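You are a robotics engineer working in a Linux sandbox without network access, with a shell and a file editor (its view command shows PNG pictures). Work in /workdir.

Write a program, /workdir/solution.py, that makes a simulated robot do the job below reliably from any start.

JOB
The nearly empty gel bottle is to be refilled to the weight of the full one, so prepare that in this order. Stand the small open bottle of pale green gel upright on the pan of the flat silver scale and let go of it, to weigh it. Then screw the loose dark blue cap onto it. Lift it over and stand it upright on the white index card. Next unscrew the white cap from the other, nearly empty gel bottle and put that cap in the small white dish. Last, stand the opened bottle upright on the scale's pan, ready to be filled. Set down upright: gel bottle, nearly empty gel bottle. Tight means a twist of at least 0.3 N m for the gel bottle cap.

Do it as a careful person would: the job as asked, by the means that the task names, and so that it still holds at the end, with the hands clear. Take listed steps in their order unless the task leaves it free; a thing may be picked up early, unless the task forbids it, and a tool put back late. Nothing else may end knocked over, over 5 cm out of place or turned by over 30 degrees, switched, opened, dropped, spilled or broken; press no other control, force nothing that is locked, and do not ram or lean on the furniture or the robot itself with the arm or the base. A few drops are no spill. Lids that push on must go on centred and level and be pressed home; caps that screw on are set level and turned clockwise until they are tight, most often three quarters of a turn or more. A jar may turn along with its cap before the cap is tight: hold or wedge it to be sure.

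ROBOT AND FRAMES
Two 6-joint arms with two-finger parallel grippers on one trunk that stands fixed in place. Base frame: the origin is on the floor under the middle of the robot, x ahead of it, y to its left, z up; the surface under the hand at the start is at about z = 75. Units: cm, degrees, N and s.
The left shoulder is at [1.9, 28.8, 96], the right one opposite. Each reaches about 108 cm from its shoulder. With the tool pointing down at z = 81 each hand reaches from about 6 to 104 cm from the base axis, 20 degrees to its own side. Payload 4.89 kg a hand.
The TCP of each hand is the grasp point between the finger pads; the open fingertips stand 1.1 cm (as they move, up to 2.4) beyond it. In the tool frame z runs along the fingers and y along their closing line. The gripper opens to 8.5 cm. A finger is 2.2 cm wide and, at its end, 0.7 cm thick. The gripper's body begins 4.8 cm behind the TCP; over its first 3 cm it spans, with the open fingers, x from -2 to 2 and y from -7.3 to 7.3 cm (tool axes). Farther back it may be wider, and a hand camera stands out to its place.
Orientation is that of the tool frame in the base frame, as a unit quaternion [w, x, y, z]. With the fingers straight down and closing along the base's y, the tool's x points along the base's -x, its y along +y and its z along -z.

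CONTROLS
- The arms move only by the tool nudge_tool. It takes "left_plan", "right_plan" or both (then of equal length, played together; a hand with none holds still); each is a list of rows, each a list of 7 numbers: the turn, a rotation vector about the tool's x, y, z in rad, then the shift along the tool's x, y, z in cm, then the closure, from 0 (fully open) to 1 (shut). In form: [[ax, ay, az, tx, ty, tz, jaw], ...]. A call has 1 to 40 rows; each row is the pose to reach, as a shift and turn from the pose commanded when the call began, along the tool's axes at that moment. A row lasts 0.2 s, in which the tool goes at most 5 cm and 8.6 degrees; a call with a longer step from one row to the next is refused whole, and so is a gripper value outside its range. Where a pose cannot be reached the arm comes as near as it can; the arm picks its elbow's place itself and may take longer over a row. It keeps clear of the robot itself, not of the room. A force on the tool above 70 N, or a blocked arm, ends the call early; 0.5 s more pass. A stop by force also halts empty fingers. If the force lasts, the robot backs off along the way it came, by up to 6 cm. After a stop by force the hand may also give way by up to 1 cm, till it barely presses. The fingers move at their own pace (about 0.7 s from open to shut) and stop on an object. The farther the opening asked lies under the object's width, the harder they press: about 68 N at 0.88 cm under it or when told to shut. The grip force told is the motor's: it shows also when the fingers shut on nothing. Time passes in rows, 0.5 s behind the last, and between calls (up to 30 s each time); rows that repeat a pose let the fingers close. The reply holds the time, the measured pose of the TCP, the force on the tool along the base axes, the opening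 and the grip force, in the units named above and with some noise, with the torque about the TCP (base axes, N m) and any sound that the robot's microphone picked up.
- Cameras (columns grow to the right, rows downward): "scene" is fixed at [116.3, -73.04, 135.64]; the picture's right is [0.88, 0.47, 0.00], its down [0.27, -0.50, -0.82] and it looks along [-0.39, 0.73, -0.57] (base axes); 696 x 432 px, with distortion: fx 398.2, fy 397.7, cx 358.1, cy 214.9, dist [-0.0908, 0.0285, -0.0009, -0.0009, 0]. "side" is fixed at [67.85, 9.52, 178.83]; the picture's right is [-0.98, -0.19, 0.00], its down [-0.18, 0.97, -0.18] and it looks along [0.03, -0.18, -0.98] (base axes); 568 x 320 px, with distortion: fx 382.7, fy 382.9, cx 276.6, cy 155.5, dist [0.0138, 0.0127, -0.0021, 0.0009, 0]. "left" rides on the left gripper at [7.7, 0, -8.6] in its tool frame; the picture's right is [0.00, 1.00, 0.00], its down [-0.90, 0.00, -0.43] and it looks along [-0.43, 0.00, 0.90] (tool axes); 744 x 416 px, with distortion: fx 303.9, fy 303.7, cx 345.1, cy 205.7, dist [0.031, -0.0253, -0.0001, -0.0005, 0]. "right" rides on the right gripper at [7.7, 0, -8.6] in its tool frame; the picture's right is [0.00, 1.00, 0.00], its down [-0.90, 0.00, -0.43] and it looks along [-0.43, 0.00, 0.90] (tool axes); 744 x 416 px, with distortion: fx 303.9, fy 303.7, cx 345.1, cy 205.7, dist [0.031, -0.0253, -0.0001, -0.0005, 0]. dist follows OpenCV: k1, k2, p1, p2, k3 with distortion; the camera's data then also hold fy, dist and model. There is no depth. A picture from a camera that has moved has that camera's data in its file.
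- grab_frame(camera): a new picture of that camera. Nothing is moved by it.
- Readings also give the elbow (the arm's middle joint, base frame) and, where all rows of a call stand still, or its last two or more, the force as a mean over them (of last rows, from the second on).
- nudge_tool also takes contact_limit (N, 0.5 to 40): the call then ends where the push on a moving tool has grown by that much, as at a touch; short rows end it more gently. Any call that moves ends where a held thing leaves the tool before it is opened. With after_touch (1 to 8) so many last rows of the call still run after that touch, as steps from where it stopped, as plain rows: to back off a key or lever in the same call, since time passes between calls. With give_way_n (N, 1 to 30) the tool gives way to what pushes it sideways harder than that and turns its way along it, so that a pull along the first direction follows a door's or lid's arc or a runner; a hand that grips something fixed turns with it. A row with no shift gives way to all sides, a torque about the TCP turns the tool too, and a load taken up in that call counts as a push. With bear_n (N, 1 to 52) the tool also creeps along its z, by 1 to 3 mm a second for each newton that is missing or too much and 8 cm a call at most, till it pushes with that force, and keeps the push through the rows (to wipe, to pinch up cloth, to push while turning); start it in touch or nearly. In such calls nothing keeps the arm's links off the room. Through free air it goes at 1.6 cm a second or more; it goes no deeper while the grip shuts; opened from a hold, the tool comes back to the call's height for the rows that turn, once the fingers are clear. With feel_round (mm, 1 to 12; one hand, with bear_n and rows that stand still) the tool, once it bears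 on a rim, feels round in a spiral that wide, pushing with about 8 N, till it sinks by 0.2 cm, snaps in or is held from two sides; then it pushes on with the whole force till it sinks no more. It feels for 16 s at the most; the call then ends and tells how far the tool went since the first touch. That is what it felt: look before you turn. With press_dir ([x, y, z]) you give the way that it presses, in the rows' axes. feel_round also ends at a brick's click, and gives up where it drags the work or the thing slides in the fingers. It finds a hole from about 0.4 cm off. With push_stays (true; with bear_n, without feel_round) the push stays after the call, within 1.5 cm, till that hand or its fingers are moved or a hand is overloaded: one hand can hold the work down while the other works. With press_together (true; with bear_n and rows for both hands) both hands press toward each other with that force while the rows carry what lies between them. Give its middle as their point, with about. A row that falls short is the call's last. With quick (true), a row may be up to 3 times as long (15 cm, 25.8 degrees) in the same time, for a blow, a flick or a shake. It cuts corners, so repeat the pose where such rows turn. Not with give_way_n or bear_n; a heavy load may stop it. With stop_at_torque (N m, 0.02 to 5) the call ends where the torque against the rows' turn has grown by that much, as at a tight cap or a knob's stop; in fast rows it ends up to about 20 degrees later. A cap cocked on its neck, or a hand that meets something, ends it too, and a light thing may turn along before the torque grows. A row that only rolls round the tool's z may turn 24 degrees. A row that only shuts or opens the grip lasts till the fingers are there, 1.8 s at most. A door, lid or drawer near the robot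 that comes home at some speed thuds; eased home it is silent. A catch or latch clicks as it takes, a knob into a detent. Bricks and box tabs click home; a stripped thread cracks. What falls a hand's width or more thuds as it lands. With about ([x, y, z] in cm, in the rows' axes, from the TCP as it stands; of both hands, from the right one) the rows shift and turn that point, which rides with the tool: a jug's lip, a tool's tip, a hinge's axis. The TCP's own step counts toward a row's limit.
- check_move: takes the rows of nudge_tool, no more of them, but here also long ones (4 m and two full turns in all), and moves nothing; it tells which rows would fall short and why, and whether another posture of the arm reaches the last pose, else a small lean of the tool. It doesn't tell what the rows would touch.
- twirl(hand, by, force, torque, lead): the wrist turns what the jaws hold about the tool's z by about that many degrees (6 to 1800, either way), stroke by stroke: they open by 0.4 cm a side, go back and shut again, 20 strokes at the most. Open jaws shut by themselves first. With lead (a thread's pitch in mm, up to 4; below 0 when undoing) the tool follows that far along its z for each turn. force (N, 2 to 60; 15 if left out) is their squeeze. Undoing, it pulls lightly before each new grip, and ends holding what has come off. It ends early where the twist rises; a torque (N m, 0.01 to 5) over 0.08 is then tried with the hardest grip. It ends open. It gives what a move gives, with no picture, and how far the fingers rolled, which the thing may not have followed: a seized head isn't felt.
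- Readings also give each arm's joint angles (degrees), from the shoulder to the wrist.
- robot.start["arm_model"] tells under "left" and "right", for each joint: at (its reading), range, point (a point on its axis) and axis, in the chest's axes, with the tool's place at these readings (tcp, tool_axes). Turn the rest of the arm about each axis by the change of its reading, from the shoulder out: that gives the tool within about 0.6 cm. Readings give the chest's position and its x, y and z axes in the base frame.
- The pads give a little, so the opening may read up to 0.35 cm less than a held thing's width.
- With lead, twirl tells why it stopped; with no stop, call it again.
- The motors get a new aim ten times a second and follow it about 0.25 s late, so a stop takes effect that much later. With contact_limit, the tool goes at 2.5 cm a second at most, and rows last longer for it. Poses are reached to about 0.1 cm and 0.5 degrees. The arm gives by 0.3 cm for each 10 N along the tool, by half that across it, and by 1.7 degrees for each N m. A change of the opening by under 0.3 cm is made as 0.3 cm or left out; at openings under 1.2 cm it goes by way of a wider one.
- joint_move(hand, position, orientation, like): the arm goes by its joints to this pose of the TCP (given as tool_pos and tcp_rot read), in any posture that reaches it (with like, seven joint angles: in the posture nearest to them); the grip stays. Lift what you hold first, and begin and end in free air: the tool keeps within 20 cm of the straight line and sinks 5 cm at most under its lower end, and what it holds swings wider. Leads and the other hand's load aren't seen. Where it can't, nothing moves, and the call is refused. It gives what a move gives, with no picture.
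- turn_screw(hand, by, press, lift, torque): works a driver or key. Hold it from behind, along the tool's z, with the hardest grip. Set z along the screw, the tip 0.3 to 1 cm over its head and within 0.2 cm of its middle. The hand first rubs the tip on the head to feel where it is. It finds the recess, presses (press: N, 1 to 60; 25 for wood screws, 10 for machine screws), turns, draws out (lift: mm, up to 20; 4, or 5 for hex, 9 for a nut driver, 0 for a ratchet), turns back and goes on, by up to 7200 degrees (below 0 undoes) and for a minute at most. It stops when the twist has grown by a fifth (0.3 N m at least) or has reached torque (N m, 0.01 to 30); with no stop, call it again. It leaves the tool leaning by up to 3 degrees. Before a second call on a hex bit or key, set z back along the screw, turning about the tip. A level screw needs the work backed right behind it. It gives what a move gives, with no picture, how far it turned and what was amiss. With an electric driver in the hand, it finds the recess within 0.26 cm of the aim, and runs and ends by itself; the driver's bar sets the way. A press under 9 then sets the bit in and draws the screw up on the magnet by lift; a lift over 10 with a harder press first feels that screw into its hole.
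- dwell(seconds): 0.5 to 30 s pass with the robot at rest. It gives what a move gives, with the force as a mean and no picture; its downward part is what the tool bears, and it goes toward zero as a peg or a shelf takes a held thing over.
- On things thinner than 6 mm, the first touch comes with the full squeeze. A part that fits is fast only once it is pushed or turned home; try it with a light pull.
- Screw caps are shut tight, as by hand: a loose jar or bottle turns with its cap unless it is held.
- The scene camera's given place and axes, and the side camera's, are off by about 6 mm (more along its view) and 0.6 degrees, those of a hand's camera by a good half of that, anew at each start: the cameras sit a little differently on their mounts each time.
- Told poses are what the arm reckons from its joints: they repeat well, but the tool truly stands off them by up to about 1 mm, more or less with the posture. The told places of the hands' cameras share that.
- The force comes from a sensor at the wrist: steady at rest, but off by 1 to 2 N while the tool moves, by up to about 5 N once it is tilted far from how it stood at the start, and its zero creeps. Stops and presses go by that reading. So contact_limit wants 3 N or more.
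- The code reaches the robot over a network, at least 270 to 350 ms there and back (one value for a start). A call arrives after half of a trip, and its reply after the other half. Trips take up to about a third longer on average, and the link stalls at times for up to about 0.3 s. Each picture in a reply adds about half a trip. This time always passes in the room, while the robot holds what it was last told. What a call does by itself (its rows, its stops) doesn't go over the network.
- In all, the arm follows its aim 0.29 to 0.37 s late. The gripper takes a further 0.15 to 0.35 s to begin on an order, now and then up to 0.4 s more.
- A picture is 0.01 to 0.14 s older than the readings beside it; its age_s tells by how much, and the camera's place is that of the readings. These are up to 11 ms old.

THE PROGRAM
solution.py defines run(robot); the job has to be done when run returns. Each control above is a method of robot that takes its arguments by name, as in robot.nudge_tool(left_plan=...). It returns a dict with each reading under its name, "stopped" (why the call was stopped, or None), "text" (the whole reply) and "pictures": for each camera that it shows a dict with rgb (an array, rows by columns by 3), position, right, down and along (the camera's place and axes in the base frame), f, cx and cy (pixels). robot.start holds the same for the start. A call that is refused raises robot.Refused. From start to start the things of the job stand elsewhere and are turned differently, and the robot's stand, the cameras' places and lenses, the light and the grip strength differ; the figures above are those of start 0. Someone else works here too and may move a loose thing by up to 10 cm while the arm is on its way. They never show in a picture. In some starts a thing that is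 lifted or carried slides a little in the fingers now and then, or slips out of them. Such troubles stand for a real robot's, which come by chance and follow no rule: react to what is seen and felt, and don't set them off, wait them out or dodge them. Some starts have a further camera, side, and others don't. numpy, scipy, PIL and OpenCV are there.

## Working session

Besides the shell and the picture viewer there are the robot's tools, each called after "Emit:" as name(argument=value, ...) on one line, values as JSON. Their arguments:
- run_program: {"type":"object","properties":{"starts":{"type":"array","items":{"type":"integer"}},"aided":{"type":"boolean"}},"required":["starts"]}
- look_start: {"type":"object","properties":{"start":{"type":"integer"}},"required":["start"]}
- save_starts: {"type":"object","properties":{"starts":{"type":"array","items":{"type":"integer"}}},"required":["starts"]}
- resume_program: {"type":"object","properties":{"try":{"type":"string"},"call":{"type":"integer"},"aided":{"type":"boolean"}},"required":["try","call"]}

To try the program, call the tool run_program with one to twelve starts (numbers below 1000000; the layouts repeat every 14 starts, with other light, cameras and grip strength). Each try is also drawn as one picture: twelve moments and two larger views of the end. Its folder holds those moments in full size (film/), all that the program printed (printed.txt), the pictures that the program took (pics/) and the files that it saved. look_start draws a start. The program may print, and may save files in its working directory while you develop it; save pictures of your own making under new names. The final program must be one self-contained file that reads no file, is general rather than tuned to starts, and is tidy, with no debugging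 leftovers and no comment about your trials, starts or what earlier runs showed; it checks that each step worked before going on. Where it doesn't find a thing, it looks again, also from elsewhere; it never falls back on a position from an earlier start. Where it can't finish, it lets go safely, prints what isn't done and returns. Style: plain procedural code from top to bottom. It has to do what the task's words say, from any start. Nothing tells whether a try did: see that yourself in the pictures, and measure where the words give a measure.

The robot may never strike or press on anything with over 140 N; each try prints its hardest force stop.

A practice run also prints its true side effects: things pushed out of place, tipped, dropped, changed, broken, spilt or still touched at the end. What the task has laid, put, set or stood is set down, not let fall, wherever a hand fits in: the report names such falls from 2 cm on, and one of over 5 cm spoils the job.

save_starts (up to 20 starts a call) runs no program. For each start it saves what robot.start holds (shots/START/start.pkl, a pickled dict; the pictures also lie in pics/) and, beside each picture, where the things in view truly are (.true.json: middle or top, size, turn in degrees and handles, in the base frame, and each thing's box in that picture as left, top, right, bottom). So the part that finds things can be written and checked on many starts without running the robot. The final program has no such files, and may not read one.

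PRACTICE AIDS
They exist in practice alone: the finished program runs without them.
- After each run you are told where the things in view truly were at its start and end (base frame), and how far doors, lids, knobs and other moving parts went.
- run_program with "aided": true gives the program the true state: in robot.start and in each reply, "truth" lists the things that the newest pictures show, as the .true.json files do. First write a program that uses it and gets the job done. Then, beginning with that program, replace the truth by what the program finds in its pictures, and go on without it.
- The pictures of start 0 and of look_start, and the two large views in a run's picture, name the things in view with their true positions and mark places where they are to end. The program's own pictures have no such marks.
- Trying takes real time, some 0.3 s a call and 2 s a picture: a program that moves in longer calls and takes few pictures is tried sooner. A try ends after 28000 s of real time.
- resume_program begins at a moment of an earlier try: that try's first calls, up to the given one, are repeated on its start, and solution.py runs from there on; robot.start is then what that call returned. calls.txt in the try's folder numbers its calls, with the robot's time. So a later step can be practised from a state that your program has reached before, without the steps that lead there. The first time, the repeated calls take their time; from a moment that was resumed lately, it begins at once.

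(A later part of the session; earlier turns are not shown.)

```bash
cd /workdir && sed -n '100,145p' runs/016_start48/replies.txt | cut -c1-210; grep -n "" runs/016_start48/log.txt | sed -n '18,45p' | cut -c1-200
```

```text
100 nudge_tool 308.2 carry>deliver>set_down>set_jaws right [ 74.51 -30.14  81.77   0.23  -0.23] w 4.65 g 0.0 F [-0.4, -0.2, 0.4] T [0.02, -0.08, -0.01] 
101 nudge_tool 310.2 rise>glide>follow>play right [ 74.48 -30.21  89.52   0.23  -0.23] w 4.65 g 0.0 F [-0.1, -0.1, -0.4] T [0.04, 0.0, -0.01] 
102 nudge_tool 312.1 inspect>travel>follow>play right [ 78.3  -30.08  91.04   0.23   0.11] w 8.51 g 0.0 F [-0.3, 0.0, 0.2] T [-0.01, -0.04, -0.02] 
103 grab_frame 312.1 put_onto>inspect>glance>take_view right [ 78.3  -30.08  91.04   0.23   0.11] w 8.51 g 0.0 F [-0.3, 0.0, 0.2] T [-0.01, -0.04, -0.02] 
104 nudge_tool 315.9 inspect>travel>follow>play right [ 71.04 -30.23 100.71   0.34   0.  ] w 8.51 g 0.1 F [-0.5, -0.5, -0.6] T [0.07, -0.08, -0.02] 
105 grab_frame 315.9 put_onto>inspect>glance>take_view right [ 71.04 -30.23 100.71   0.34   0.  ] w 8.51 g 0.1 F [-0.5, -0.5, -0.6] T [0.07, -0.08, -0.02] 
106 nudge_tool 320.8 inspect>travel>follow>play right [61.82 -6.75 91.16  0.34  0.  ] w 8.51 g 0.0 F [-0.1, -0.5, 0.2] T [0.07, -0.02, -0.02] 
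107 grab_frame 320.8 carry>inspect>glance>take_view right [61.82 -6.75 91.16  0.34  0.  ] w 8.51 g 0.0 F [-0.1, -0.5, 0.2] T [0.07, -0.02, -0.02] 
108 nudge_tool 325.3 lower_onto>travel>follow>play right [ 58.01  -6.81  89.49 -42.09  -0.04] w 8.51 g 0.0 F [0.0, -0.3, -0.1] T [0.07, 0.0, -0.01] 
109 grab_frame 325.3 lower_onto>is_still_there>glance>take_view right [ 58.01  -6.81  89.49 -42.09  -0.04] w 8.51 g 0.0 F [0.0, -0.3, -0.1] T [0.07, 0.0, -0.01] 
110 nudge_tool 331.4 pick_up>lower_onto>creep>play right [ 57.95  -6.77  81.58 -42.09  -0.04] w 5.25 g 0.1 F [-0.7, -0.2, 0.0] T [0.05, -0.11, 0.0] 
111 nudge_tool 332.9 pick_up>lower_onto>settle>play right [ 58.03  -6.84  81.6  -42.09  -0.05] w 5.25 g 0.1 F [-0.5, -0.3, -0.1] T [0.03, -0.07, -0.01] 
112 nudge_tool 334.2 pick_up>lower_onto>settle>play right [ 57.98  -6.78  81.62 -42.09  -0.04] w 5.25 g 0.1 F [0.0, -0.3, 0.0] T [0.05, -0.01, -0.01] 
113 nudge_tool 336.2 carry>pick_up>take_hold>set_jaws right [ 57.98  -6.76  81.63 -42.09  -0.04] w 3.0 g 71.5 F [0.3, -0.2, 0.1] T [0.04, 0.03, -0.01] 
114 nudge_tool 337.8 pick_up>glide>follow>play right [ 58.01  -6.81  83.09 -42.09  -0.04] w 3.0 g 72.3 F [-0.7, 0.3, 0.1] T [-0.02, -0.11, -0.02] 
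115 nudge_tool 340.0 deliver>travel>follow>play right [ 60.96  -2.02  83.05 -29.8    0.08] w 3.0 g 72.1 F [0.0, 0.4, -0.2] T [-0.06, -0.02, -0.01] 
116 nudge_tool 342.3 deliver>set_down>creep>play right [ 61.02  -1.97  81.63 -29.8    0.06] w 3.0 g 71.9 F [-0.3, -0.6, 0.9] T [0.12, -0.06, 0.0] stopped in row 7 (right hand): the force on the tool changed by 
117 nudge_tool 344.1 carry>deliver>set_down>set_jaws right [ 61.02  -1.98  81.63 -29.8    0.06] w 5.25 g 0.1 F [-0.2, -0.6, 0.4] T [0.08, -0.02, -0.01] 
118 nudge_tool 346.0 rise>glide>follow>play right [ 60.99  -1.99  89.57 -29.8    0.03] w 5.25 g 0.0 F [-0.4, 0.0, -0.4] T [0.01, -0.05, -0.01] 
119 nudge_tool 350.9 lower_onto>travel>follow>play right [61.02 -2.02 89.42 60.1   0.2 ] w 8.51 g 0.1 F [0.0, -0.3, 0.4] T [0.05, 0.01, 0.0] 
120 grab_frame 350.9 lower_onto>is_still_there>glance>take_view right [61.02 -2.02 89.42 60.1   0.2 ] w 8.51 g 0.1 F [0.0, -0.3, 0.4] T [0.05, 0.01, 0.0] 
121 nudge_tool 357.1 clamp>lower_onto>creep>play right [61.02 -2.03 81.64 60.1   0.2 ] w 6.44 g 0.0 F [-0.2, -0.1, 0.5] T [0.02, -0.05, 0.0] 
122 nudge_tool 359.3 attempt>unscrew_white_cap>clamp>set_jaws right [61.06 -2.03 81.56 59.75 -0.26] w 3.17 g 19.6 F [0.0, -0.5, 0.1] T [0.06, 0.0, 0.0] 
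123 nudge_tool 361.1 attempt>attempt>back_off>set_jaws right [61.06 -2.03 81.56 59.75 -0.26] w 5.21 g 0.1 F [-0.1, -0.4, 0.0] T [0.06, -0.02, 0.0] 
124 nudge_tool 363.1 rise>glide>follow>play right [61.02 -2.05 89.57 59.75 -0.26] w 5.21 g 0.0 F [-0.5, -0.8, 0.3] T [0.12, -0.08, -0.03] 
125 nudge_tool 365.1 inspect>travel>follow>play right [62.92  1.18 91.07 59.75  0.2 ] w 8.51 g 0.0 F [0.0, -0.5, 0.3] T [0.08, 0.0, -0.02] 
126 grab_frame 365.1 carry>inspect>glance>take_view right [62.92  1.18 91.07 59.75  0.2 ] w 8.51 g 0.0 F [0.0, -0.5, 0.3] T [0.08, 0.0, -0.02] 
127 nudge_tool 369.4 lower_onto>travel>follow>play right [61.27 -1.7  89.48 95.92  0.25] w 8.51 g 0.0 F [-0.4, 0.1, 0.3] T [-0.03, -0.05, 0.0] 
128 grab_frame 369.4 lower_onto>is_still_there>glance>take_view right [61.27 -1.7  89.48 95.92  0.25] w 8.51 g 0.0 F [-0.4, 0.1, 0.3] T [-0.03, -0.05, 0.0] 
129 nudge_tool 375.5 pick_up>lower_onto>creep>play right [61.19 -1.82 81.6  95.92 -0.33] w 5.25 g 0.1 F [-0.2, -0.1, 0.6] T [0.01, -0.03, -0.01] 
130 nudge_tool 376.9 pick_up>lower_onto>settle>play right [61.28 -1.74 81.61 96.32  0.26] w 5.25 g 0.0 F [-0.4, -0.4, 0.4] T [0.06, -0.06, 0.02] 
131 nudge_tool 378.3 pick_up>lower_onto>settle>play right [61.27 -1.73 81.61 95.92 -0.25] w 5.25 g 0.1 F [-0.3, -0.4, 0.8] T [0.07, -0.04, 0.0] 
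132 nudge_tool 380.5 carry>pick_up>take_hold>set_jaws right [61.27 -1.73 81.6  95.92 -0.25] w 2.57 g 57.8 F [-0.5, -0.2, 0.5] T [0.04, -0.06, -0.01] 
133 nudge_tool 382.1 pick_up>glide>follow>play right [61.21 -1.81 83.06 95.92  0.17] w 2.57 g 57.3 F [-0.7, -0.1, -0.1] T [0.03, -0.09, -0.02] 
134 nudge_tool 388.3 deliver>travel>follow>play right [ 63.01   1.02  83.14 -29.8    0.25] w 2.57 g 57.7 F [-0.5, -0.5, 0.0] T [0.06, -0.08, 0.0] 
135 nudge_tool 390.7 deliver>set_down>creep>play right [ 63.     1.03  81.56 -29.8    0.25] w 2.57 g 57.6 F [-0.9, -0.3, 1.1] T [0.07, -0.13, 0.01] stopped in row 8 (right hand): the force on the tool changed b
136 nudge_tool 392.8 carry>deliver>set_down>set_jaws right [ 63.     1.03  81.57 -29.8    0.25] w 4.72 g 0.0 F [-0.9, -0.2, -0.1] T [0.03, -0.14, 0.01] 
137 nudge_tool 394.8 rise>glide>follow>play right [ 62.98   1.04  89.53 -30.27  -0.17] w 4.72 g 0.2 F [-0.3, -0.2, -0.4] T [0.01, -0.07, -0.02] 
138 nudge_tool 399.8 lower_onto>travel>follow>play right [63.1   0.99 89.47 60.16  0.04] w 8.51 g 0.0 F [0.1, 0.6, 0.1] T [-0.1, 0.01, -0.01] 
139 grab_frame 399.8 lower_onto>is_still_there>glance>take_view right [63.1   0.99 89.47 60.16  0.04] w 8.51 g 0.0 F [0.1, 0.6, 0.1] T [-0.1, 0.01, -0.01] 
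140 nudge_tool 406.0 clamp>lower_onto>creep>play right [63.06  1.05 81.61 60.16  0.04] w 6.44 g 0.0 F [-0.4, -0.1, 0.1] T [0.0, -0.07, 0.0] 
141 nudge_tool 408.6 attempt>unscrew_white_cap>clamp>set_jaws right [63.06  1.05 81.63 60.16  0.04] w 3.37 g 27.0 F [-0.3, -0.3, 0.0] T [0.02, -0.07, 0.0] 
142 nudge_tool 410.6 attempt>unscrew_white_cap>clamp>set_jaws right [63.07  1.05 81.63 60.16  0.04] w 6.47 g 0.1 F [-0.4, -0.2, 0.2] T [0.03, -0.07, 0.0] 
143 nudge_tool 412.7 rise>glide>follow>play right [63.06  1.09 89.52 60.26 -0.08] w 6.47 g 0.3 F [-0.7, 0.0, -0.1] T [0.01, -0.09, -0.01] 
144 nudge_tool 417.7 park>travel>follow>play right [ 49.83 -44.97 108.     0.    -0.11] w 8.51 g 0.0 F [-0.1, 0.3, -0.3] T [-0.02, -0.01, -0.02] 
145 nudge_tool 420.3 flip_left_wrist>travel>follow>play left [ 55.01  27.97 102.04   0.11  -0.  ] w 8.51 g 0.0 F [-0.5, 0.5, -0.1] T [-0.07, -0.06, -0.02] 
18:[ 79  221] wiggle 0.2 0.1
19:[ 82  255] STOP twirl the twist at the wrist rose to the torque asked for
20:[ 82  255] twirl 1000 [71.01, 2.09, 85.62] 3.46 {'stopped': 'the twist at the wrist rose to the torque asked for', 'fingers rolled': 403.0, 'strokes': 4}
21:[ 83  257] DONE screw the blue cap onto it
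22:[ 91  280] carry full bottle card right [ 71.01   2.06  81.6  330.     0.  ] [ 74.5  -30.2   81.75 360.     0.  ]
23:[ 98  302] load full bottle off [-0.04  0.07 -0.08] tilt 1
24:[ 99  306] set down full bottle [ 74.51 -30.11  75.23] surface 75.15
25:[105  316] DONE stand it on the card
26:[105  316] spot [61. -2. 75.] 150
27:[107  321] carry nearly empty bottle None right [ 58.   -6.8  81.6 -42.    0. ] [ 61.   -2.   81.6 -30.    0. ]
28:[116  342] set down nearly empty bottle [61.04 -2.04 75.  ] surface 75.0
29:[122  359] pinch 3.17
30:[122  359] Setback: the fingers missed the nearly empty bottle.
31:[124  363] spot [63.  1. 75.] 150
32:[126  365] carry nearly empty bottle None right [61.24 -1.74 81.6  96.    0.  ] [ 63.    1.   81.6 -30.    0. ]
33:[135  391] set down nearly empty bottle [63.06  1.04 74.96] surface 75.0
34:[141  409] pinch 3.37
35:[150  436] holder 2.57 57.9 [-0.1, 1.2, 2.1]
36:[155  498] STOP twirl it has come off its thread and is still held
37:[155  498] twirl -1100 [62.96, 1.03, 86.58] 2.31 {'stopped': 'it has come off its thread and is still held', 'fingers rolled': -570.0, 'strokes': 4}
38:[157  501] DONE unscrew the white cap
39:[160  511] load white cap off [0.02 0.04 0.06] tilt 0
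40:[162  518] set down white cap [87.81 -3.75 75.38] surface 75.4
41:[168  526] DONE put the white cap in the dish
42:[175  547] carry nearly empty bottle scale left [ 63.06   1.04  81.6  330.     0.  ] [ 76.7  19.7  83.4 352.5   0. ]
43:[182  566] load nearly empty bottle off [-0.05 -0.03  0.01] tilt 0
44:[183  570] set down nearly empty bottle [76.7  19.71 76.81] surface 76.8
45:[189  579] DONE stand the opened bottle on the scale
```

```bash
cd /workdir && for d in runs/016_start* runs/012_start*; do grep -H "load" $d/log.txt | cut -c1-160 | awk '{print}' | grep -v "tilt [01]$" ; done | head -60; grep -h "set down" runs/016_start*/log.txt | awk '{print}' | cut -c1-120 | head -40
```

```text
runs/016_start46/log.txt:[161  493] load white cap off [-0.12  0.1   0.  ] tilt 3
runs/012_start28/log.txt:[163  526] load white cap off [-0.05  0.01 -0.04] tilt 3
[ 19   57] set down full bottle [61.34 15.07 76.8 ] surface 76.8
[ 35   92] set down full bottle [75.96 -2.91 75.02] surface 75.0
[100  293] set down full bottle [ 55.58 -26.52  75.75] surface 75.15
[117  327] set down nearly empty bottle [56.   -3.   74.99] surface 75.0
[144  451] set down white cap [79.06  2.07 75.02] surface 75.0
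[163  503] set down white cap [95.5   5.88 75.44] surface 75.4
[177  536] set down nearly empty bottle [61.25 15.16 76.78] surface 76.8
[ 19   63] set down full bottle [70.71 14.93 76.84] surface 76.8
[ 36  106] set down full bottle [68.04 -2.82 74.99] surface 75.0
[102  319] set down full bottle [ 55.5  -23.58  75.19] surface 75.15
[119  355] set down nearly empty bottle [ 67.99 -17.01  74.97] surface 75.0
[147  472] set down white cap [ 89.55 -11.12  75.37] surface 75.4
[169  531] set down nearly empty bottle [70.73 15.06 76.84] surface 76.8
[ 22   67] set down full bottle [74.65 19.29 76.82] surface 76.8
[ 36   99] set down full bottle [74.01  1.98 74.97] surface 75.0
[ 97  305] set down full bottle [ 66.33 -47.4   75.21] surface 75.15
[115  344] set down nearly empty bottle [57.04  2.95 75.  ] surface 75.0
[141  470] set down white cap [71.98 -0.98 74.97] surface 75.0
[161  527] set down white cap [96.24 -7.75 75.39] surface 75.4
[178  570] set down nearly empty bottle [74.46 19.38 76.79] surface 76.8
[ 20   61] set down full bottle [72.   16.69 78.29] surface 76.8
[ 35  101] set down full bottle [70.92 -2.92 75.02] surface 75.0
[ 99  318] set down full bottle [ 76.19 -39.66  75.21] surface 75.15
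[116  360] set down nearly empty bottle [58.07 -1.05 74.99] surface 75.0
[140  481] set down white cap [70.99 -2.01 75.  ] surface 75.0
[159  537] set down white cap [104.27   4.03  75.4 ] surface 75.4
[173  572] set down nearly empty bottle [72.07 16.4  76.8 ] surface 76.8
[ 22   66] set down full bottle [71.7  23.84 76.8 ] surface 76.8
[ 36   98] set down full bottle [67.12  6.01 75.01] surface 75.0
[100  315] set down full bottle [76.01 -4.89 75.23] surface 75.15
[115  354] set down nearly empty bottle [59.03  1.06 74.99] surface 75.0
[137  472] set down white cap [76.    6.97 75.07] surface 75.0
[155  527] set down white cap [93.95 -4.4  75.39] surface 75.4
[172  570] set down nearly empty bottle [71.77 23.75 76.81] surface 76.8
[ 22   69] set down full bottle [59.52 25.2  76.82] surface 76.8
[ 38  103] set down full bottle [57.94  7.09 76.47] surface 75.0
[102  314] set down full bottle [ 62.32 -44.37  75.63] surface 75.15
[117  350] set down nearly empty bottle [62.03  3.07 74.98] surface 75.0
[146  476] set down white cap [75.02  3.99 74.95] surface 75.0
[164  532] set down white cap [90.08  5.31 75.4 ] surface 75.4
```

```bash
cd /workdir && sed -n '12,24p' runs/016_start42/replies.txt | cut -c1-200; sed -n 1,8p runs/016_start42/log.txt; echo; sed -n '32,42p' runs/016_start44/replies.txt | cut -c1-200; sed -n 1,9p runs/016_start44/log.txt; grep -h "set down" runs/016_start*/log.txt runs/012_start*/log.txt | sed 's/.*\[\([^]]*\)\] surface/\1/' | awk '{d=$3-$4; if (d>0.2||d<-0.2) print d}' | tr '\n' ' '
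```

```text
12 nudge_tool 38.5 lower_onto>travel>follow>play right [ 66.84 -19.99  89.49  12.29   0.2 ] w 8.51 g 0.1 F [0.1, -0.5, -0.7] T [0.05, 0.03, 0.02] 
13 grab_frame 38.5 lower_onto>is_still_there>glance>take_view right [ 66.84 -19.99  89.49  12.29   0.2 ] w 8.51 g 0.1 F [0.1, -0.5, -0.7] T [0.05, 0.03, 0.02] 
14 nudge_tool 44.5 pick_up>lower_onto>creep>play right [ 66.78 -20.03  81.61  11.93  -0.1 ] w 5.24 g 0.1 F [0.4, 0.2, 0.0] T [-0.03, 0.05, 0.03] 
15 nudge_tool 47.4 carry>pick_up>take_hold>set_jaws right [ 66.77 -20.03  81.6   11.93  -0.1 ] w 2.48 g 63.2 F [0.3, 0.0, 0.1] T [-0.03, 0.04, 0.02] 
16 nudge_tool 49.0 pick_up>glide>follow>play right [ 66.8  -19.98  83.1   11.93  -0.1 ] w 2.48 g 63.6 F [0.9, -0.3, -1.7] T [0.05, 0.13, 0.0] 
17 nudge_tool 56.0 deliver>travel>follow>play right [72.03 16.65 85.84 34.55  0.15] w 2.45 g 62.3 F [0.8, -0.7, -1.2] T [0.09, 0.12, 0.02] 
18 grab_frame 56.0 deliver>is_still_there>glance>take_view right [72.03 16.65 85.84 34.55  0.15] w 2.45 g 62.3 F [0.8, -0.7, -1.2] T [0.09, 0.12, 0.02] 
19 nudge_tool 59.3 deliver>set_down>creep>play right [71.99 16.63 84.89 34.44 -0.08] w 2.45 g 61.7 F [0.7, 0.2, -0.1] T [-0.05, 0.1, 0.03] stopped in row 6 (right hand): the force on the tool changed 
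20 nudge_tool 60.7 deliver>set_down>creep>play right [71.99 16.63 84.89 34.44 -0.04] w 2.45 g 62.3 F [0.8, 0.0, -0.1] T [-0.03, 0.11, 0.03] stopped in row 3 (right hand): the force on the tool changed
21 nudge_tool 62.7 carry>deliver>set_down>set_jaws right [71.99 16.63 84.88 34.44 -0.08] w 4.64 g 0.0 F [0.8, 0.2, -0.6] T [-0.06, 0.13, 0.04] 
22 nudge_tool 64.5 rise>glide>follow>play right [71.98 16.61 89.46 34.44  0.15] w 4.64 g 0.0 F [0.8, 0.0, -0.1] T [0.0, 0.12, -0.01] 
23 nudge_tool 66.3 inspect>travel>follow>play right [72.73 17.19 91.56 34.45  9.68] w 8.51 g 0.1 F [0.3, 0.4, -0.6] T [-0.08, 0.0, 0.02] 
24 grab_frame 66.3 put_onto>inspect>glance>take_view right [72.73 17.19 91.56 34.45  9.68] w 8.51 g 0.1 F [0.3, 0.4, -0.6] T [-0.08, 0.0, 0.02] 
[  7   14] DONE find the things
[ 11   34] carry full bottle scale right [ 66.8 -20.   81.6  12.    0. ] [72.  16.6 83.4 34.5  0. ]
[ 18   56] load full bottle off [-0.3  -0.17 -1.44] tilt 1
[ 20   61] set down full bottle [72.   16.69 78.29] surface 76.8
[ 27   73] DONE weigh the full bottle
[ 27   73] spot [71. -3. 75.] 135
[ 27   73] carry full bottle None left [72.1  16.59 83.4  38.    0.  ] [ 71.   -3.   81.6 -45.    0. ]
[ 35  101] set down full bottle [70.92 -2.92 75.02] surface 75.0

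32 nudge_tool 89.4 pick_up>lower_onto>creep>play left [59.86 25.33 83.43 -0.57  0.  ] w 5.25 g 0.1 F [0.4, 0.0, 0.4] T [0.01, 0.07, 0.0] 
33 nudge_tool 90.8 pick_up>lower_onto>settle>play left [59.85 25.32 83.45 -0.57  0.34] w 5.25 g 0.0 F [0.1, 0.0, 0.4] T [0.01, 0.0, -0.01] 
34 nudge_tool 93.6 carry>pick_up>take_hold>set_jaws left [59.83 25.3  83.33 -0.57  0.34] w 2.5 g 84.3 F [0.3, -0.1, 0.1] T [0.01, 0.04, 0.0] 
35 nudge_tool 95.2 pick_up>glide>follow>play left [59.81 25.23 84.96 -0.11  0.  ] w 2.43 g 82.2 F [0.2, 0.2, -0.9] T [-0.03, 0.02, -0.02] 
36 nudge_tool 98.8 deliver>travel>follow>play left [ 57.99   7.04  84.9  -30.27  -0.3 ] w 2.43 g 81.5 F [-0.1, -0.3, 0.0] T [0.02, 0.0, -0.01] 
37 nudge_tool 101.4 deliver>set_down>creep>play left [ 57.98   7.05  83.   -30.27  -0.09] w 2.43 g 81.2 F [0.1, -0.1, 0.7] T [0.0, 0.02, 0.0] stopped in row 9 (left hand): the force on the tool change
38 nudge_tool 102.8 deliver>set_down>creep>play left [ 57.98   7.05  83.   -30.27  -0.09] w 2.43 g 81.6 F [0.2, -0.1, 0.4] T [-0.01, -0.03, -0.01] stopped in row 2 (left hand): the force on the tool c
39 nudge_tool 104.7 carry>deliver>set_down>set_jaws left [ 57.99   7.05  83.   -30.27  -0.3 ] w 4.64 g 0.1 F [0.2, -0.1, 0.1] T [0.0, 0.02, 0.01] 
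40 nudge_tool 106.7 rise>glide>follow>play left [ 57.96   7.01  89.59 -29.8   -0.09] w 4.64 g 0.2 F [-0.3, 0.1, -0.2] T [-0.03, -0.04, -0.03] 
41 nudge_tool 110.9 park>travel>follow>play left [ 50.15  42.14 107.77  -0.11   0.  ] w 8.51 g 0.1 F [0.2, 0.5, 0.2] T [-0.08, -0.02, -0.01] 
42 nudge_tool 116.3 lower_onto>travel>follow>play right [57.98  7.13 89.52 59.84  0.14] w 8.51 g 0.1 F [0.0, -0.2, 1.0] T [0.03, -0.01, 0.01] 
[  7   14] DONE find the things
[ 12   40] carry full bottle scale left [ 57.9  -1.9  81.6 -60.5   0. ] [59.5  25.23 83.4  -8.    0.  ]
[ 21   64] load full bottle off [ 0.02 -0.05  0.01] tilt 1
[ 22   69] set down full bottle [59.52 25.2  76.82] surface 76.8
[ 29   82] DONE weigh the full bottle
[ 29   82] spot [58.  7. 75.] 150
[ 29   82] carry full bottle None left [59.82 25.3  83.4  -0.5   0.  ] [ 58.    7.   81.6 -30.    0. ]
[ 38  103] set down full bottle [57.94  7.09 76.47] surface 75.0
[ 46  126] pinch 3.39
0.6 1.49 1.47 0.48 1.64 1.8 0.3 1.54 0.38 0.43 0.43 0.62 0.75 0.38 -0.4 0.33 0.26 0.26 1.68 
```

```bash
cd /workdir && ls runs | tr '\n' ' '; grep -H -i "slipped\|Setback" runs/*/printed.txt | cut -c1-170 | head -50
```

```text
002_start2 003_start2 004_start2 005_start2 006_start2 007_start4 008_start2 009_start2 010_start0 010_start10 010_start6 010_start7 011_start14 011_start15 011_start17 011_start18 011_start19 011_start20 011_start21 011_start22 011_start23 011_start24 011_start25 011_start26 012_start27 012_start28 012_start29 012_start30 012_start31 012_start32 012_start33 012_start34 012_start35 012_start36 012_start37 012_start38 013_start32 014_start32 015_start32 016_start39 016_start40 016_start41 016_start42 016_start43 016_start44 016_start45 016_start46 016_start47 016_start48 016_start49 016_start50 runs/009_start2/printed.txt: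    raise Setback(f"no clear way for the {hand} hand")
runs/009_start2/printed.txt:<run_path>.Setback: no clear way for the right hand
runs/011_start23/printed.txt:Setback: the full bottle is not well on the card.
runs/012_start27/printed.txt:Setback: the blue cap slipped out of the fingers.
runs/012_start32/printed.txt:Setback: the cap did not screw down.
runs/012_start32/printed.txt:Setback: the cap did not come off the full bottle.
runs/012_start32/printed.txt:Setback: the cap did not come off the full bottle.
runs/012_start32/printed.txt:Setback: the cap did not come off the full bottle.
runs/012_start32/printed.txt:Setback: the cap did not come off the full bottle.
runs/012_start32/printed.txt:Setback: the cap did not come off the full bottle.
runs/016_start48/printed.txt:Setback: the fingers missed the nearly empty bottle.
```

```bash
cd /workdir && cat runs/011_start23/log.txt | cut -c1-170 | head -60; for d in runs/011_start* runs/010_start*; do echo "$d $(cat $d/printed.txt | tail -3 | tr '\n' ' ' | cut -c1-200)"; done; grep -n "slipped" -B8 -A8 runs/012_start27/log.txt | cut -c1-170
```

```text
[  3    5] TRUTH CHANGED rechargeable battery [82.3, 47.9, 77.8] [78.7, 47.9, 77.8] 0 hands [ 50.04  42.02 107.97  -0.     0.  ] [ 59.98 -28.   107.98   0.11  -0.11]
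[  3    5] TRUTH CHANGED rechargeable battery [78.7, 47.9, 77.8] [78.7, 51.5, 77.8] 0 hands [ 50.04  42.02 107.97  -0.     0.  ] [ 59.98 -28.   107.98   0.11  -0.11]
[  3    5] TRUTH CHANGED rechargeable battery [78.7, 51.5, 77.8] [78.7, 55.1, 77.8] 0 hands [ 50.04  42.02 107.97  -0.     0.  ] [ 59.98 -28.   107.98   0.11  -0.11]
[  3    5] TRUTH CHANGED rechargeable battery [78.7, 55.1, 77.8] [82.3, 47.9, 77.8] 0 hands [ 50.04  42.02 107.97  -0.     0.  ] [ 59.98 -28.   107.98   0.11  -0.11]
[  5    9] TRUTH CHANGED rechargeable battery [82.3, 47.9, 77.8] [78.7, 47.9, 77.8] 0 hands [ 50.04  42.02 107.97  -0.     0.  ] [ 60.11   0.05 108.04   0.11  -0.11]
[  5    9] TRUTH CHANGED rechargeable battery [78.7, 47.9, 77.8] [78.7, 51.5, 77.8] 0 hands [ 50.04  42.02 107.97  -0.     0.  ] [ 60.11   0.05 108.04   0.11  -0.11]
[  5    9] TRUTH CHANGED rechargeable battery [78.7, 51.5, 77.8] [78.7, 55.1, 77.8] 0 hands [ 50.04  42.02 107.97  -0.     0.  ] [ 60.11   0.05 108.04   0.11  -0.11]
[  5    9] TRUTH CHANGED rechargeable battery [78.7, 55.1, 77.8] [82.3, 47.9, 77.8] 0 hands [ 50.04  42.02 107.97  -0.     0.  ] [ 60.11   0.05 108.04   0.11  -0.11]
[  7   13] TRUTH CHANGED rechargeable battery [82.3, 47.9, 77.8] [78.7, 47.9, 77.8] 0 hands [ 50.04  42.   107.98  -0.     0.  ] [ 66.02   3.92 108.01  49.54   0.  ]
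[  7   13] TRUTH CHANGED rechargeable battery [78.7, 47.9, 77.8] [78.7, 51.5, 77.8] 0 hands [ 50.04  42.   107.98  -0.     0.  ] [ 66.02   3.92 108.01  49.54   0.  ]
[  7   13] TRUTH CHANGED rechargeable battery [78.7, 51.5, 77.8] [78.7, 55.1, 77.8] 0 hands [ 50.04  42.   107.98  -0.     0.  ] [ 66.02   3.92 108.01  49.54   0.  ]
[  7   13] TRUTH CHANGED rechargeable battery [78.7, 55.1, 77.8] [82.3, 47.9, 77.8] 0 hands [ 50.04  42.   107.98  -0.     0.  ] [ 66.02   3.92 108.01  49.54   0.  ]
[  7   13] DONE find the things
[  9   16] TRUTH CHANGED rechargeable battery [78.7, 55.1, 77.8] [78.7, 47.9, 77.8] 0 hands [ 50.01  42.01 107.99  -0.     0.  ] [ 62.61  17.84 100.66  49.54   0.31]
[  9   16] TRUTH CHANGED rechargeable battery [78.7, 47.9, 77.8] [82.3, 47.9, 77.8] 0 hands [ 50.01  42.01 107.99  -0.     0.  ] [ 62.61  17.84 100.66  49.54   0.31]
[  9   16] TRUTH CHANGED rechargeable battery [82.3, 47.9, 77.8] [78.7, 51.5, 77.8] 0 hands [ 50.01  42.01 107.99  -0.     0.  ] [ 62.61  17.84 100.66  49.54   0.31]
[  9   16] TRUTH CHANGED rechargeable battery [78.7, 51.5, 77.8] [78.7, 55.1, 77.8] 0 hands [ 50.01  42.01 107.99  -0.     0.  ] [ 62.61  17.84 100.66  49.54   0.31]
[ 11   21] carry full bottle scale right [ 71.43 -17.8   81.6   98.11   0.  ] [66.76 20.44 83.4  38.11  0.  ]
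[ 20   45] load full bottle off [-0.17  0.01 -0.05] tilt 1
[ 20   45] TRUTH CHANGED rechargeable battery [78.7, 51.5, 77.8] [78.7, 47.9, 77.8] 0 hands [ 50.03  41.98 107.99  -0.     0.  ] [66.59 20.41 84.9  38.28 -0.15]
[ 20   45] TRUTH CHANGED rechargeable battery [78.7, 47.9, 77.8] [82.3, 47.9, 77.8] 0 hands [ 50.03  41.98 107.99  -0.     0.  ] [66.59 20.41 84.9  38.28 -0.15]
[ 20   45] TRUTH CHANGED rechargeable battery [82.3, 47.9, 77.8] [78.7, 51.5, 77.8] 0 hands [ 50.03  41.98 107.99  -0.     0.  ] [66.59 20.41 84.9  38.28 -0.15]
[ 21   48] set down full bottle [66.8  20.38 76.79] surface 76.8
[ 25   54] TRUTH CHANGED rechargeable battery [82.3, 51.5, 77.8] [78.7, 47.9, 77.8] 0 hands [ 50.03  41.99 107.99  -0.     0.  ] [70.59 19.89 91.12 -6.88 -0.01]
[ 25   54] TRUTH CHANGED rechargeable battery [78.7, 47.9, 77.8] [82.3, 47.9, 77.8] 0 hands [ 50.03  41.99 107.99  -0.     0.  ] [70.59 19.89 91.12 -6.88 -0.01]
[ 25   54] TRUTH CHANGED rechargeable battery [82.3, 47.9, 77.8] [78.7, 51.5, 77.8] 0 hands [ 50.03  41.99 107.99  -0.     0.  ] [70.59 19.89 91.12 -6.88 -0.01]
[ 25   54] TRUTH CHANGED rechargeable battery [78.7, 51.5, 77.8] [82.3, 51.5, 77.8] 0 hands [ 50.03  41.99 107.99  -0.     0.  ] [70.59 19.89 91.12 -6.88 -0.01]
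[ 27   57] TRUTH CHANGED rechargeable battery [82.3, 51.5, 77.8] [78.7, 47.9, 77.8] 0 hands [ 50.03  41.98 107.99  -0.     0.  ] [ 61.54  20.73 100.64  -6.77  -0.02]
[ 27   57] TRUTH CHANGED rechargeable battery [78.7, 47.9, 77.8] [82.3, 47.9, 77.8] 0 hands [ 50.03  41.98 107.99  -0.     0.  ] [ 61.54  20.73 100.64  -6.77  -0.02]
[ 27   57] TRUTH CHANGED rechargeable battery [82.3, 47.9, 77.8] [78.7, 51.5, 77.8] 0 hands [ 50.03  41.98 107.99  -0.     0.  ] [ 61.54  20.73 100.64  -6.77  -0.02]
[ 27   57] TRUTH CHANGED rechargeable battery [78.7, 51.5, 77.8] [82.3, 51.5, 77.8] 0 hands [ 50.03  41.98 107.99  -0.     0.  ] [ 61.54  20.73 100.64  -6.77  -0.02]
[ 28   60] DONE weigh the full bottle
[ 28   60] spot [80.  2. 75.] 150
[ 28   60] carry full bottle None right [66.64 20.6  83.4  32.06  0.  ] [ 80.    2.   81.6 -30.    0. ]
[ 30   63] TRUTH CHANGED rechargeable battery [78.7, 51.5, 77.8] [78.7, 47.9, 77.8] 0 hands [ 50.03  41.99 107.99  -0.     0.  ] [66.59 20.59 89.47 32.16 -0.24]
[ 30   63] TRUTH CHANGED rechargeable battery [78.7, 47.9, 77.8] [82.3, 47.9, 77.8] 0 hands [ 50.03  41.99 107.99  -0.     0.  ] [66.59 20.59 89.47 32.16 -0.24]
[ 30   63] TRUTH CHANGED rechargeable battery [82.3, 47.9, 77.8] [78.7, 51.5, 77.8] 0 hands [ 50.03  41.99 107.99  -0.     0.  ] [66.59 20.59 89.47 32.16 -0.24]
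[ 35   79] set down full bottle [79.9   1.98 75.01] surface 75.0
[ 43   98] pinch 3.41
[ 54  129] holder 2.48 76.5 [1.8, 0.4, -2.8]
[ 74  183] cap foot [ 0.04 -0.01  7.93]
[ 77  188] wiggle [-3.6  2.3  0.4]
[ 80  222] STOP twirl the twist at the wrist rose to the torque asked for
[ 80  222] twirl 1000 [79.89, 2.01, 85.49] 3.45 {'stopped': 'the twist at the wrist rose to the torque asked for', 'fingers rolled': 406.0, 'strokes': 4}
[ 81  224] DONE screw the blue cap onto it
[ 89  247] carry full bottle card right [ 79.9    1.98  81.6  330.     0.  ] [ 73.96 -27.17  81.75 360.     0.  ]
[ 97  267] load full bottle off [ 0.07  0.02 -1.45] tilt 0
[ 97  267] MOVED card [ 73.96 -27.17 -46.22  75.  ] [ 73.36 -32.37 -22.96  75.  ]
[ 99  270] set down full bottle [ 73.32 -32.44  76.42] surface 75.15
[105  279] MOVED card [ 73.36 -32.37 -22.96  75.  ] [ 72.96 -37.32 -13.34  75.  ]
[107  284] Setback: the full bottle is not well on the card.
[111  289] carry full bottle card right [ 73.16 -32.47  81.6  358.42   0.  ] [ 72.92 -37.42  81.75 350.92   0.  ]
[118  304] load full bottle off [ 0.23 -0.12  0.02] tilt 1
[119  307] set down full bottle [ 72.92 -37.38  75.22] surface 75.15
[125  316] DONE stand it on the card
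[125  316] spot [64.  2. 75.] 150
[127  321] TRUTH CHANGED rechargeable battery [78.7, 55.1, 77.8] [78.7, 47.9, 77.8] 0 hands [ 50.03  41.95 108.03  -0.     0.  ] [66.14  2.7  90.96 -9.06  0.35]
[127  321] TRUTH CHANGED rechargeable battery [78.7, 47.9, 77.8] [78.7, 51.5, 77.8] 0 hands [ 50.03  41.95 108.03  -0.     0.  ] [66.14  2.7  90.96 -9.06  0.35]
[127  321] TRUTH CHANGED rechargeable battery [78.7, 51.5, 77.8] [78.7, 55.1, 77.8] 0 hands [ 50.03  41.95 108.03  -0.     0.  ] [66.14  2.7  90.96 -9.06  0.35]
[127  321] carry nearly empty bottle None right [ 62.69   3.57  81.6  333.76   0.  ] [ 64.    2.   81.6 330.    0. ]
runs/011_start14 The job is done. 
runs/011_start15 The job is done. 
runs/011_start17 The job is done. 
runs/011_start18 The job is done. 
runs/011_start19 The job is done. 
runs/011_start20 The job is done. 
runs/011_start21 The job is done. 
runs/011_start22 The job is done. 
runs/011_start23 Setback: the full bottle is not well on the card. The job is done. 
runs/011_start24 The job is done. 
runs/011_start25 The job is done. 
runs/011_start26 The job is done. 
runs/010_start0 [   15] wall 25.09719753265381 [   15] wall 27.209155559539795 [   17] wall 32.2294397354126 Fri Dec 25 09:53:30 2026 
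runs/010_start10 [   14] wall 23.81599712371826 [   14] wall 25.705049991607666 [   16] wall 30.63444995880127 Fri Dec 25 09:53:28 2026 
runs/010_start6 [   17] wall 26.986992120742798 [   17] wall 28.98468518257141 [   20] wall 34.57954978942871 Fri Dec 25 09:53:29 2026 
runs/010_start7 [   16] wall 26.631958723068237 [   16] wall 28.52520513534546 [   18] wall 33.6581654548645 Fri Dec 25 09:53:31 2026 
4-[ 20   63] set down full bottle [74.47 19.76 76.78] surface 76.8
5-[ 27   76] DONE weigh the full bottle
6-[ 27   76] spot [73.  2. 75.] 180
7-[ 27   76] carry full bottle None left [74.27 19.86 83.4  -8.    0.  ] [73.   2.  81.6  0.   0. ]
8-[ 36   99] set down full bottle [72.98  2.01 75.02] surface 75.0
9-[ 43  121] pinch 3.39
10-[ 54  153] holder 2.46 77.1 [1.0, -1.0, 0.4]
11-[ 69  193] STOP nudge_tool stopped in row 12 (right hand): the held thing left the tool; the commanded pose is now the measured one
12:[ 69  193] Setback: the blue cap slipped out of the fingers.
13-[ 90  244] cap foot [0.03 0.01 8.  ]
14-[ 93  249] wiggle [-2.4  2.4  1. ]
15-[ 96  292] STOP twirl the twist at the wrist rose to the torque asked for
16-[ 96  292] twirl 1000 [73.0, 2.0, 85.5] 3.43 {'stopped': 'the twist at the wrist rose to the torque asked for', 'fingers rolled': 433.0, 'strokes': 5}
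17-[ 97  294] DONE screw the blue cap onto it
18-[105  317] carry full bottle card right [ 72.98   2.01  81.6  360.     0.  ] [ 65.8  -48.    81.75 345.     0.  ]
19-[113  343] load full bottle off [-0.   -0.   -0.05] tilt 1
20-[114  347] set down full bottle [ 65.82 -48.02  75.24] surface 75.15
```

```bash
cd /workdir && cp -r dev/src dev/src_old2 && cat dev/mock.py dev/src/c_aided.py dev/src/x_collect.py dev/ov.py
```

```text
"""Kinematic stand-in for the robot: checks the planning without real time."""
import sys, types, copy, numpy as np, io, contextlib
sys.path.insert(0, '/workdir/dev')
from util import load, truth
from scipy.spatial.transform import Rotation as R
SRC = ''.join(open(f'/workdir/dev/src/{n}.py').read() for n in ('a_head', 'b_motion', 'c_aided', 'd_look', 'e_job'))
class Robot:
    class Refused(Exception): pass
    def __init__(s, start, S, seed, trouble):
        s.S = S; s.rng = np.random.default_rng(seed); s.start = {k: v for k, v in load(start).items() if k != 'pictures'}
        T = truth(start); s.obj = {}
        T.setdefault('gel bottle cap', dict(centre={4: (87, -21), 7: (87, -11), 8: (87, -16)}.get(start, (77, -11)), yaw=0, foot_top_z=[75]))
        for k, n in S.NAMES.items():
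            t = T[n]; s.obj[k] = np.array([*t['centre'][:2], t['yaw'] + (90 if k == S.SCALE else 0), t['foot_top_z'][0]], float)
        s.washer = T.get('large steel washer')
        s.on = {S.WHITE: S.EMPTY}; s.clock = 0; s.calls = 0; s.pics = 0; s.notes = []; s.grip = {}; s.high = 0
        s.p = {h: np.array(s.start[h + '_tool_pos'], float) for h in S.SIDE}
        s.R = {h: R.from_quat(np.roll(s.start[h + '_tcp_rot'], -1)).as_matrix() for h in S.SIDE}
        s.w = {h: 8.5 for h in S.SIDE}; s.f = {h: 0 for h in S.SIDE}; s.flip = False; s.force = np.zeros(3)
        s.move = (s.rng.choice([S.FULL, S.EMPTY, S.BLUE, S.CARD, S.DISH]), s.rng.uniform(12, 28)) if trouble else None
        s.start['truth'] = s.truth()
    def truth(s):
        S = s.S
        out = [dict(name=S.NAMES[k], centre=[o[0], o[1], o[3] + 1], yaw=o[2] - (90 if k == S.SCALE else 0), tilt=0, foot_top_z=[o[3], o[3] + 2]) for k, o in s.obj.items()]
        return out + ([s.washer] if s.washer else [])
    def reply(s, stopped=None, **more):
        s.calls += 1; s.clock += 1.0; r = dict(clock=s.clock, stopped=stopped, text='', truth=s.truth(), **more)
        for h in s.S.SIDE:
            r.update({h + '_tool_pos': s.p[h].tolist(), h + '_tcp_rot': np.roll(R.from_matrix(s.R[h]).as_quat(), 1).tolist(), h + '_gripper_width': s.w[h], h + '_grasp_force': s.f[h],
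                      h + '_joint angles': [0, 0, 0, 0, 0, -50 if h == 'left' and s.flip else 90, 0], h + '_wrist_force': s.force.tolist()})
        return r
    def pose(s, h):
        a = s.R[h]; hd = s.S.heading_of([a[1, 1], -a[0, 1]])
        return np.r_[s.p[h], hd, np.degrees(np.arctan2(a[:2, 2] @ s.S.unit(hd), -a[2, 2]))]
    def surface(s, k):
        S = s.S; o = s.obj[k]; z = 75
        for n, top in ((S.SCALE, 76.8), (S.CARD, 75.15), (S.DISH, 75.7)):
            d = o[:2] - s.obj[n][:2]
            if abs(d @ S.unit(s.obj[n][2])) < S.SIZE[n][0] and abs(d @ S.unit(s.obj[n][2] + 90)) < S.SIZE[n][1]: z = max(z, top)
        if k in (S.BLUE, S.WHITE):
            for b in (S.FULL, S.EMPTY):
                d = np.linalg.norm(o[:2] - s.obj[b][:2])
                if d < 2: z = s.obj[b][3] + (8.0 if d < 0.12 else 8.9)
        return z
    def jaws(s, h, opening):
        S = s.S
        if h in s.grip:
            if opening > s.w[h]:
                k = s.grip.pop(h)[0]; fall = s.obj[k][3] - s.surface(k)
                if fall > 0.3 and k not in s.on: s.notes.append(f'fall {k} {fall:.1f}')
                if k not in s.on:
                    s.obj[k][3] = s.surface(k)
                    if s.obj[k][3] > 80: s.on[k] = S.FULL
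            else: return
        best = None
        for k in (S.BLUE, S.WHITE, S.FULL, S.EMPTY):
            o = s.obj[k]; top = 7.2 if k in (S.FULL, S.EMPTY) else 2.0
            c = s.R[h].T @ (np.r_[o[:2], np.clip(s.p[h][2] - 1.4, o[3], o[3] + top)] - s.p[h])
            w = 2.3
            if top > 3:
                a = np.radians(o[2] - s.pose(h)[3]); w = 2 * np.hypot(1.9 * np.sin(a), 1.25 * np.cos(a))
            if abs(c[0]) < 1.3 and abs(c[1]) < s.w[h] / 2 and -1.5 < c[2] < 2.3 and opening < w <= s.w[h] + 0.01 and (best is None or w > best[1]): best = k, w, c
        if best:
            k, w, c = best; s.obj[k][:2] -= (s.R[h][:, 1] * c[1])[:2]; s.w[h] = w; s.f[h] = 50
            s.grip[h] = (k, s.R[h].T @ (s.obj[k][[0, 1, 3]] - s.p[h]), s.obj[k][2] - s.pose(h)[3])
        else: s.w[h] = opening; s.f[h] = 0
    def check(s, h):
        S = s.S; pose = s.pose(h)[None]; fl = h == 'left' and s.flip
        st, roll, _ = S.arm_layout(h, pose, fl)
        if st[0] > 1.0 or abs(roll[0]) > 176: s.notes.append(f'reach {h} {pose[0].round()}')
        keep = dict(S.things); S.things.clear(); S.things.update({k: o for k, o in s.obj.items() if k not in s.on and k not in [g[0] for hh, g in s.grip.items() if hh == h]})
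        c, r = S.balls_of(h, pose, s.w[h], fl)
        for k, o in S.things.items():
            if k != S.CARD and np.linalg.norm(o[:2] - pose[0, :2]) > (2.6 if k != S.SCALE else 8):
                g = (S.distance_to(k, c) - r).min()
                if g < -0.1: s.notes.append(f'hit {h} {k}')
        S.things.clear(); S.things.update(keep)
        if (c[0, :20, 2] - r[:20]).min() < 75 - 0.2: s.notes.append(f'table {h} {pose[0].round()}')
        o = 'left' if h == 'right' else 'right'
        c2, r2 = S.balls_of(o, s.pose(o)[None], s.w[o], o == 'left' and s.flip)
        if (np.linalg.norm(c[0, :, None] - c2[0], axis=-1) - r[:, None] - r2).min() < -0.3: s.notes.append('arms')
        if s.move and np.linalg.norm(s.obj[s.move[0]][[0, 1, 3]] - s.p[h]) < s.move[1]:
            k = s.move[0]; s.move = None; pts = np.array([o[:2] for o in s.obj.values()])
            for _ in range(200):
                new = s.obj[k][:2] + s.rng.uniform(3, 10) * S.unit(s.rng.uniform(0, 360))
                keep = dict(S.things); S.things.clear(); S.things.update(s.obj)
                ok = all(S.distance_to(n, np.r_[new, 75]) > S.SIZE[k][0] + 2 for n in s.obj if n != k and n not in s.on) and pts[:, 0].min() - 2 < new[0] < pts[:, 0].max() + 2
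                S.things.clear(); S.things.update(keep)
                if ok: s.obj[k][:2] = new; s.notes.append(f'(moved {k})'); break
    def sync(s):
        for h, (k, foot, yaw) in s.grip.items():
            if k not in s.on: s.obj[k][[0, 1, 3]] = s.p[h] + s.R[h] @ foot; s.obj[k][2] = s.pose(h)[3] + yaw
        for k, b in s.on.items(): s.obj[k] = s.obj[b] + [0, 0, 0, 7.6]
    def nudge_tool(s, left_plan=None, right_plan=None, contact_limit=None, bear_n=None, feel_round=None, **k):
        h = 'left' if left_plan else 'right'; rows = np.array(left_plan or right_plan); p0, R0 = s.p[h].copy(), s.R[h].copy(); S = s.S
        if len(rows) > 40: raise s.Refused('rows')
        full = np.r_[np.zeros((1, 7)), rows]; d = np.diff(full, axis=0)
        if np.linalg.norm(d[:, 3:6], axis=1).max() > 5 or np.degrees(np.linalg.norm(d[:, :3], axis=1).max()) > 8.6 or not (0 <= rows[:, 6].min() and rows[:, 6].max() <= 1): raise s.Refused('step')
        if feel_round:
            o = s.obj[s.grip[h][0]]; b = s.obj[S.FULL]; s.p[h] += np.r_[b[:2] - o[:2], b[3] + 8 - o[3]]; s.sync(); s.clock += 8; return s.reply('felt')
        s.jaws(h, 8.5 * (1 - rows[0, 6])); s.force = np.zeros(3)
        for row in rows:
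            s.p[h] = p0 + R0 @ row[3:6]; s.R[h] = R0 @ R.from_rotvec(row[:3]).as_matrix(); s.clock += 0.2; s.sync(); s.check(h)
            if h in s.grip and s.grip[h][0] not in s.on:
                k = s.grip[h][0]; under = s.surface(k) - s.obj[k][3]
                if -under > 3.5: s.high += 0.2
                if under > 0.02 and contact_limit:
                    s.p[h][2] += under; s.sync(); return s.reply('the push rose as much as was asked')
                if k == S.BLUE and 0.3 < under < 1 and not contact_limit: s.force = -20 * np.r_[s.obj[k][:2] - s.obj[S.FULL][:2], 0]
                elif under > 0.3: s.notes.append(f'press {k}')
        return s.reply()
    def grab_frame(s, camera):
        s.pics += 1; r = s.reply(pictures={camera: {}}); s.clock -= 0.5; return r
    def dwell(s, seconds):
        s.clock += seconds; return s.reply()
    def joint_move(s, hand, position, orientation, like):
        s.p[hand] = np.array(position); s.R[hand] = R.from_quat(np.roll(orientation, -1)).as_matrix(); s.flip = like[5] < 0; s.clock += 3; return s.reply()
    def twirl(s, hand, by, force, torque, lead):
        s.clock += 45; pose = s.pose(hand); R0 = s.R[hand]
        for a in range(0, 360, 15):
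            s.R[hand] = R0 @ R.from_euler('z', a, degrees=True).as_matrix(); n = len(s.notes); s.check(hand); s.notes[n:] = ['twirl ' + x for x in s.notes[n:] if 'reach' not in x]
        s.R[hand] = R0
        if by > 0: return s.reply('the twist at the wrist rose', **{'fingers rolled': 500.0})
        k = min(s.on, key=lambda k: np.linalg.norm(s.obj[k][:2] - pose[:2])); del s.on[k]; s.obj[k][3] += 0.6; s.p[hand][2] += 0.6; s.jaws(hand, 1.9)
        return s.reply('it has come off its thread and is still held', **{'fingers rolled': -570.0})
def trial(start, seed=0, trouble=False, verbose=False):
    S = types.ModuleType('S'); exec(compile(SRC, 'sol', 'exec'), S.__dict__)
    S.RNG = np.random.default_rng(seed); S.BIAS = {h: S.RNG.normal(0, 0.2, 3) for h in S.SIDE}
    r = Robot(start, S, seed, trouble); np.set_printoptions(precision=1, suppress=True, linewidth=200)
    if r.washer: S.TRUE['large steel washer'] = r.washer
    S.log = lambda *a: print('[%4.0f]' % r.clock, *a)
    buf = io.StringIO()
    with contextlib.redirect_stdout(sys.stdout if verbose else buf): S.run(r)
    lines = buf.getvalue().replace("] carry", "]  carry").split('\n'); o = r.obj
    d = [np.linalg.norm(o[a][:2] - o[b][:2] - (1.8 * S.unit(o[b][2]) if b == S.SCALE else 0)) for a, b in ((S.FULL, S.CARD), (S.WHITE, S.DISH), (S.EMPTY, S.SCALE))]
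    print(start, seed, f't={r.clock:.0f} calls={r.calls} pics={r.pics} high={r.high:.0f} carries={sum("carry" in l for l in lines)}', np.round(d, 1), list(dict.fromkeys(r.notes))[:6], [l for l in lines if l.startswith(('Setback', 'Not done'))][:4], flush=True)
if __name__ == '__main__':
    if sys.argv[1] == 'all':
        from multiprocessing import Pool
        seeds = range(int(sys.argv[2]), int(sys.argv[3]))
        with Pool(2) as p: p.starmap(trial, [(st, 100 * sd + st, sd > 0) for sd in seeds for st in range(14)], chunksize=1)
    else: trial(int(sys.argv[1]), int(sys.argv[2]), int(sys.argv[2]) >= 100, True)
# ---------------------------------------------------------------- aided stand-in for vision
import json
TRUE = {}
NAMES = {FULL: 'hand gel bottle', EMPTY: 'nearly empty gel bottle', BLUE: 'gel bottle cap', WHITE: 'white gel bottle cap',
         SCALE: 'parts scale', CARD: 'index card', DISH: 'small dish'}
RNG = np.random.default_rng()
BIAS = {h: RNG.normal(0, 0.2, 3) for h in SIDE}


def locate(name, views, near=None, radius=14.0):
    for view in views[::-1]:
        t = view['truth'].get(NAMES[name])
        if t is not None:
            if abs(t.get('tilt', 0)) > 25:
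                log('TILTED', name, t)
                return None
            xy = np.add(t['centre'][:2], (view['axes'] @ BIAS[view['hand']])[:2]) + RNG.normal(0, 0.07, 2)
            yaw = t['yaw'] + (90 if name == SCALE else 0) + RNG.normal(0, 6 if name in (FULL, EMPTY) else 1)
            return np.array([*xy, yaw, t['foot_top_z'][0]])


def clutter_in(views):
    w = TRUE.get('large steel washer')
    return np.add(w['centre'][:2] if w else [0, 0], 3.2 * unit(np.arange(0, 360, 20)).T)


def view_of(picture, hand):
    return dict(hand=hand, axes=measured(hand)[1], truth={t['name']: t for t in now.get('truth', [])})


import time
def fly(hand, goal):
    start = pose_of(hand); change = goal - start; change[3] = wrap(change[3])
    n = int(np.ceil(max(np.linalg.norm(change[:3]) / 4.8, abs(change[3]) / 8.3, 1)))
    play(hand, start + change * (np.r_[np.arange(1, n + 1), n] / n)[:, None])
def run(robot):
    now.update(robot.start)
    link["robot"] = robot
    for hand in SIDE:
        link[hand] = np.add(robot.start["chest position"], robot.start["arm_model"][hand]["point"][0])
        closure[hand] = 0.0
    cap_on[EMPTY] = WHITE
    t0 = time.time(); print('wall', time.ctime())
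    fly('left', np.r_[50, 45, 108, 0, 0.]); log('wall', time.time() - t0)
    rng = np.random.default_rng(int(now['right_tool_pos'][0] * 100))
    for name in (FULL, EMPTY, BLUE):
        p = true_pose(name)
        if p is None: continue
        h = heading_of(p[:2] - link['right'][:2])
        fly('right', np.r_[p[:2] + rng.normal(0, 1, 2) - 7 * unit(h), 91, h, 0]); log('wall', time.time() - t0)
        take_view('right'); log('wall', time.time() - t0)
        h = h + wrap(p[2] - h, 180) if name != BLUE else h + 40
        fly('right', np.r_[p[:2], 88.5, h + rng.normal(0, 10), 0]); take_view('right')
    log('wall', time.time() - t0, time.ctime())
"""overlay: python3 dev/ov.py out.png size name run.k [run.k ...]"""
import sys; sys.path.insert(0,'/workdir/dev')
args=sys.argv[1:]; sys.argv=sys.argv[:1]
from evalv import *
S=module()
size=int(args[0]); name=[n for n in NAMES if args[1] in n][0]; ims=[]
for rk in args[2:]:
    r,k=rk.split('.'); m=[x for x in shots('*_start'+r) if x['k']==int(k)][-1]
    view=restore(S,m); im=cv2.imread(m['file']); im2=im.copy()
    im2[S.mask_for(name,view)==0]//=2
    near=[a[2] for a in m.get('asked',[]) if a[0]==name and a[2] is not None]
    fits=cands(S,name,[view],np.array(near[0]) if near else None)
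    for i,(s,p) in enumerate(fits[:2]):
        pts=S.outline(view,S.placed(S.rings_of(name),p[None]),48,0.1)[0][0]
        for q in pts: cv2.circle(im2,tuple(int(round(x)) for x in q),0,[(0,0,255),(255,0,0)][i],-1)
    print(rk,[(round(float(s),2),np.round(p-true_of(m,name),1).tolist()) for s,p in fits[:2]])
    if size: ims+= [cv2.resize(crop(m,name,size,x),(300,300),interpolation=cv2.INTER_CUBIC) for x in (im,im2)]
    else: ims+=[im2]
sheet(ims,6 if size else 2)
```

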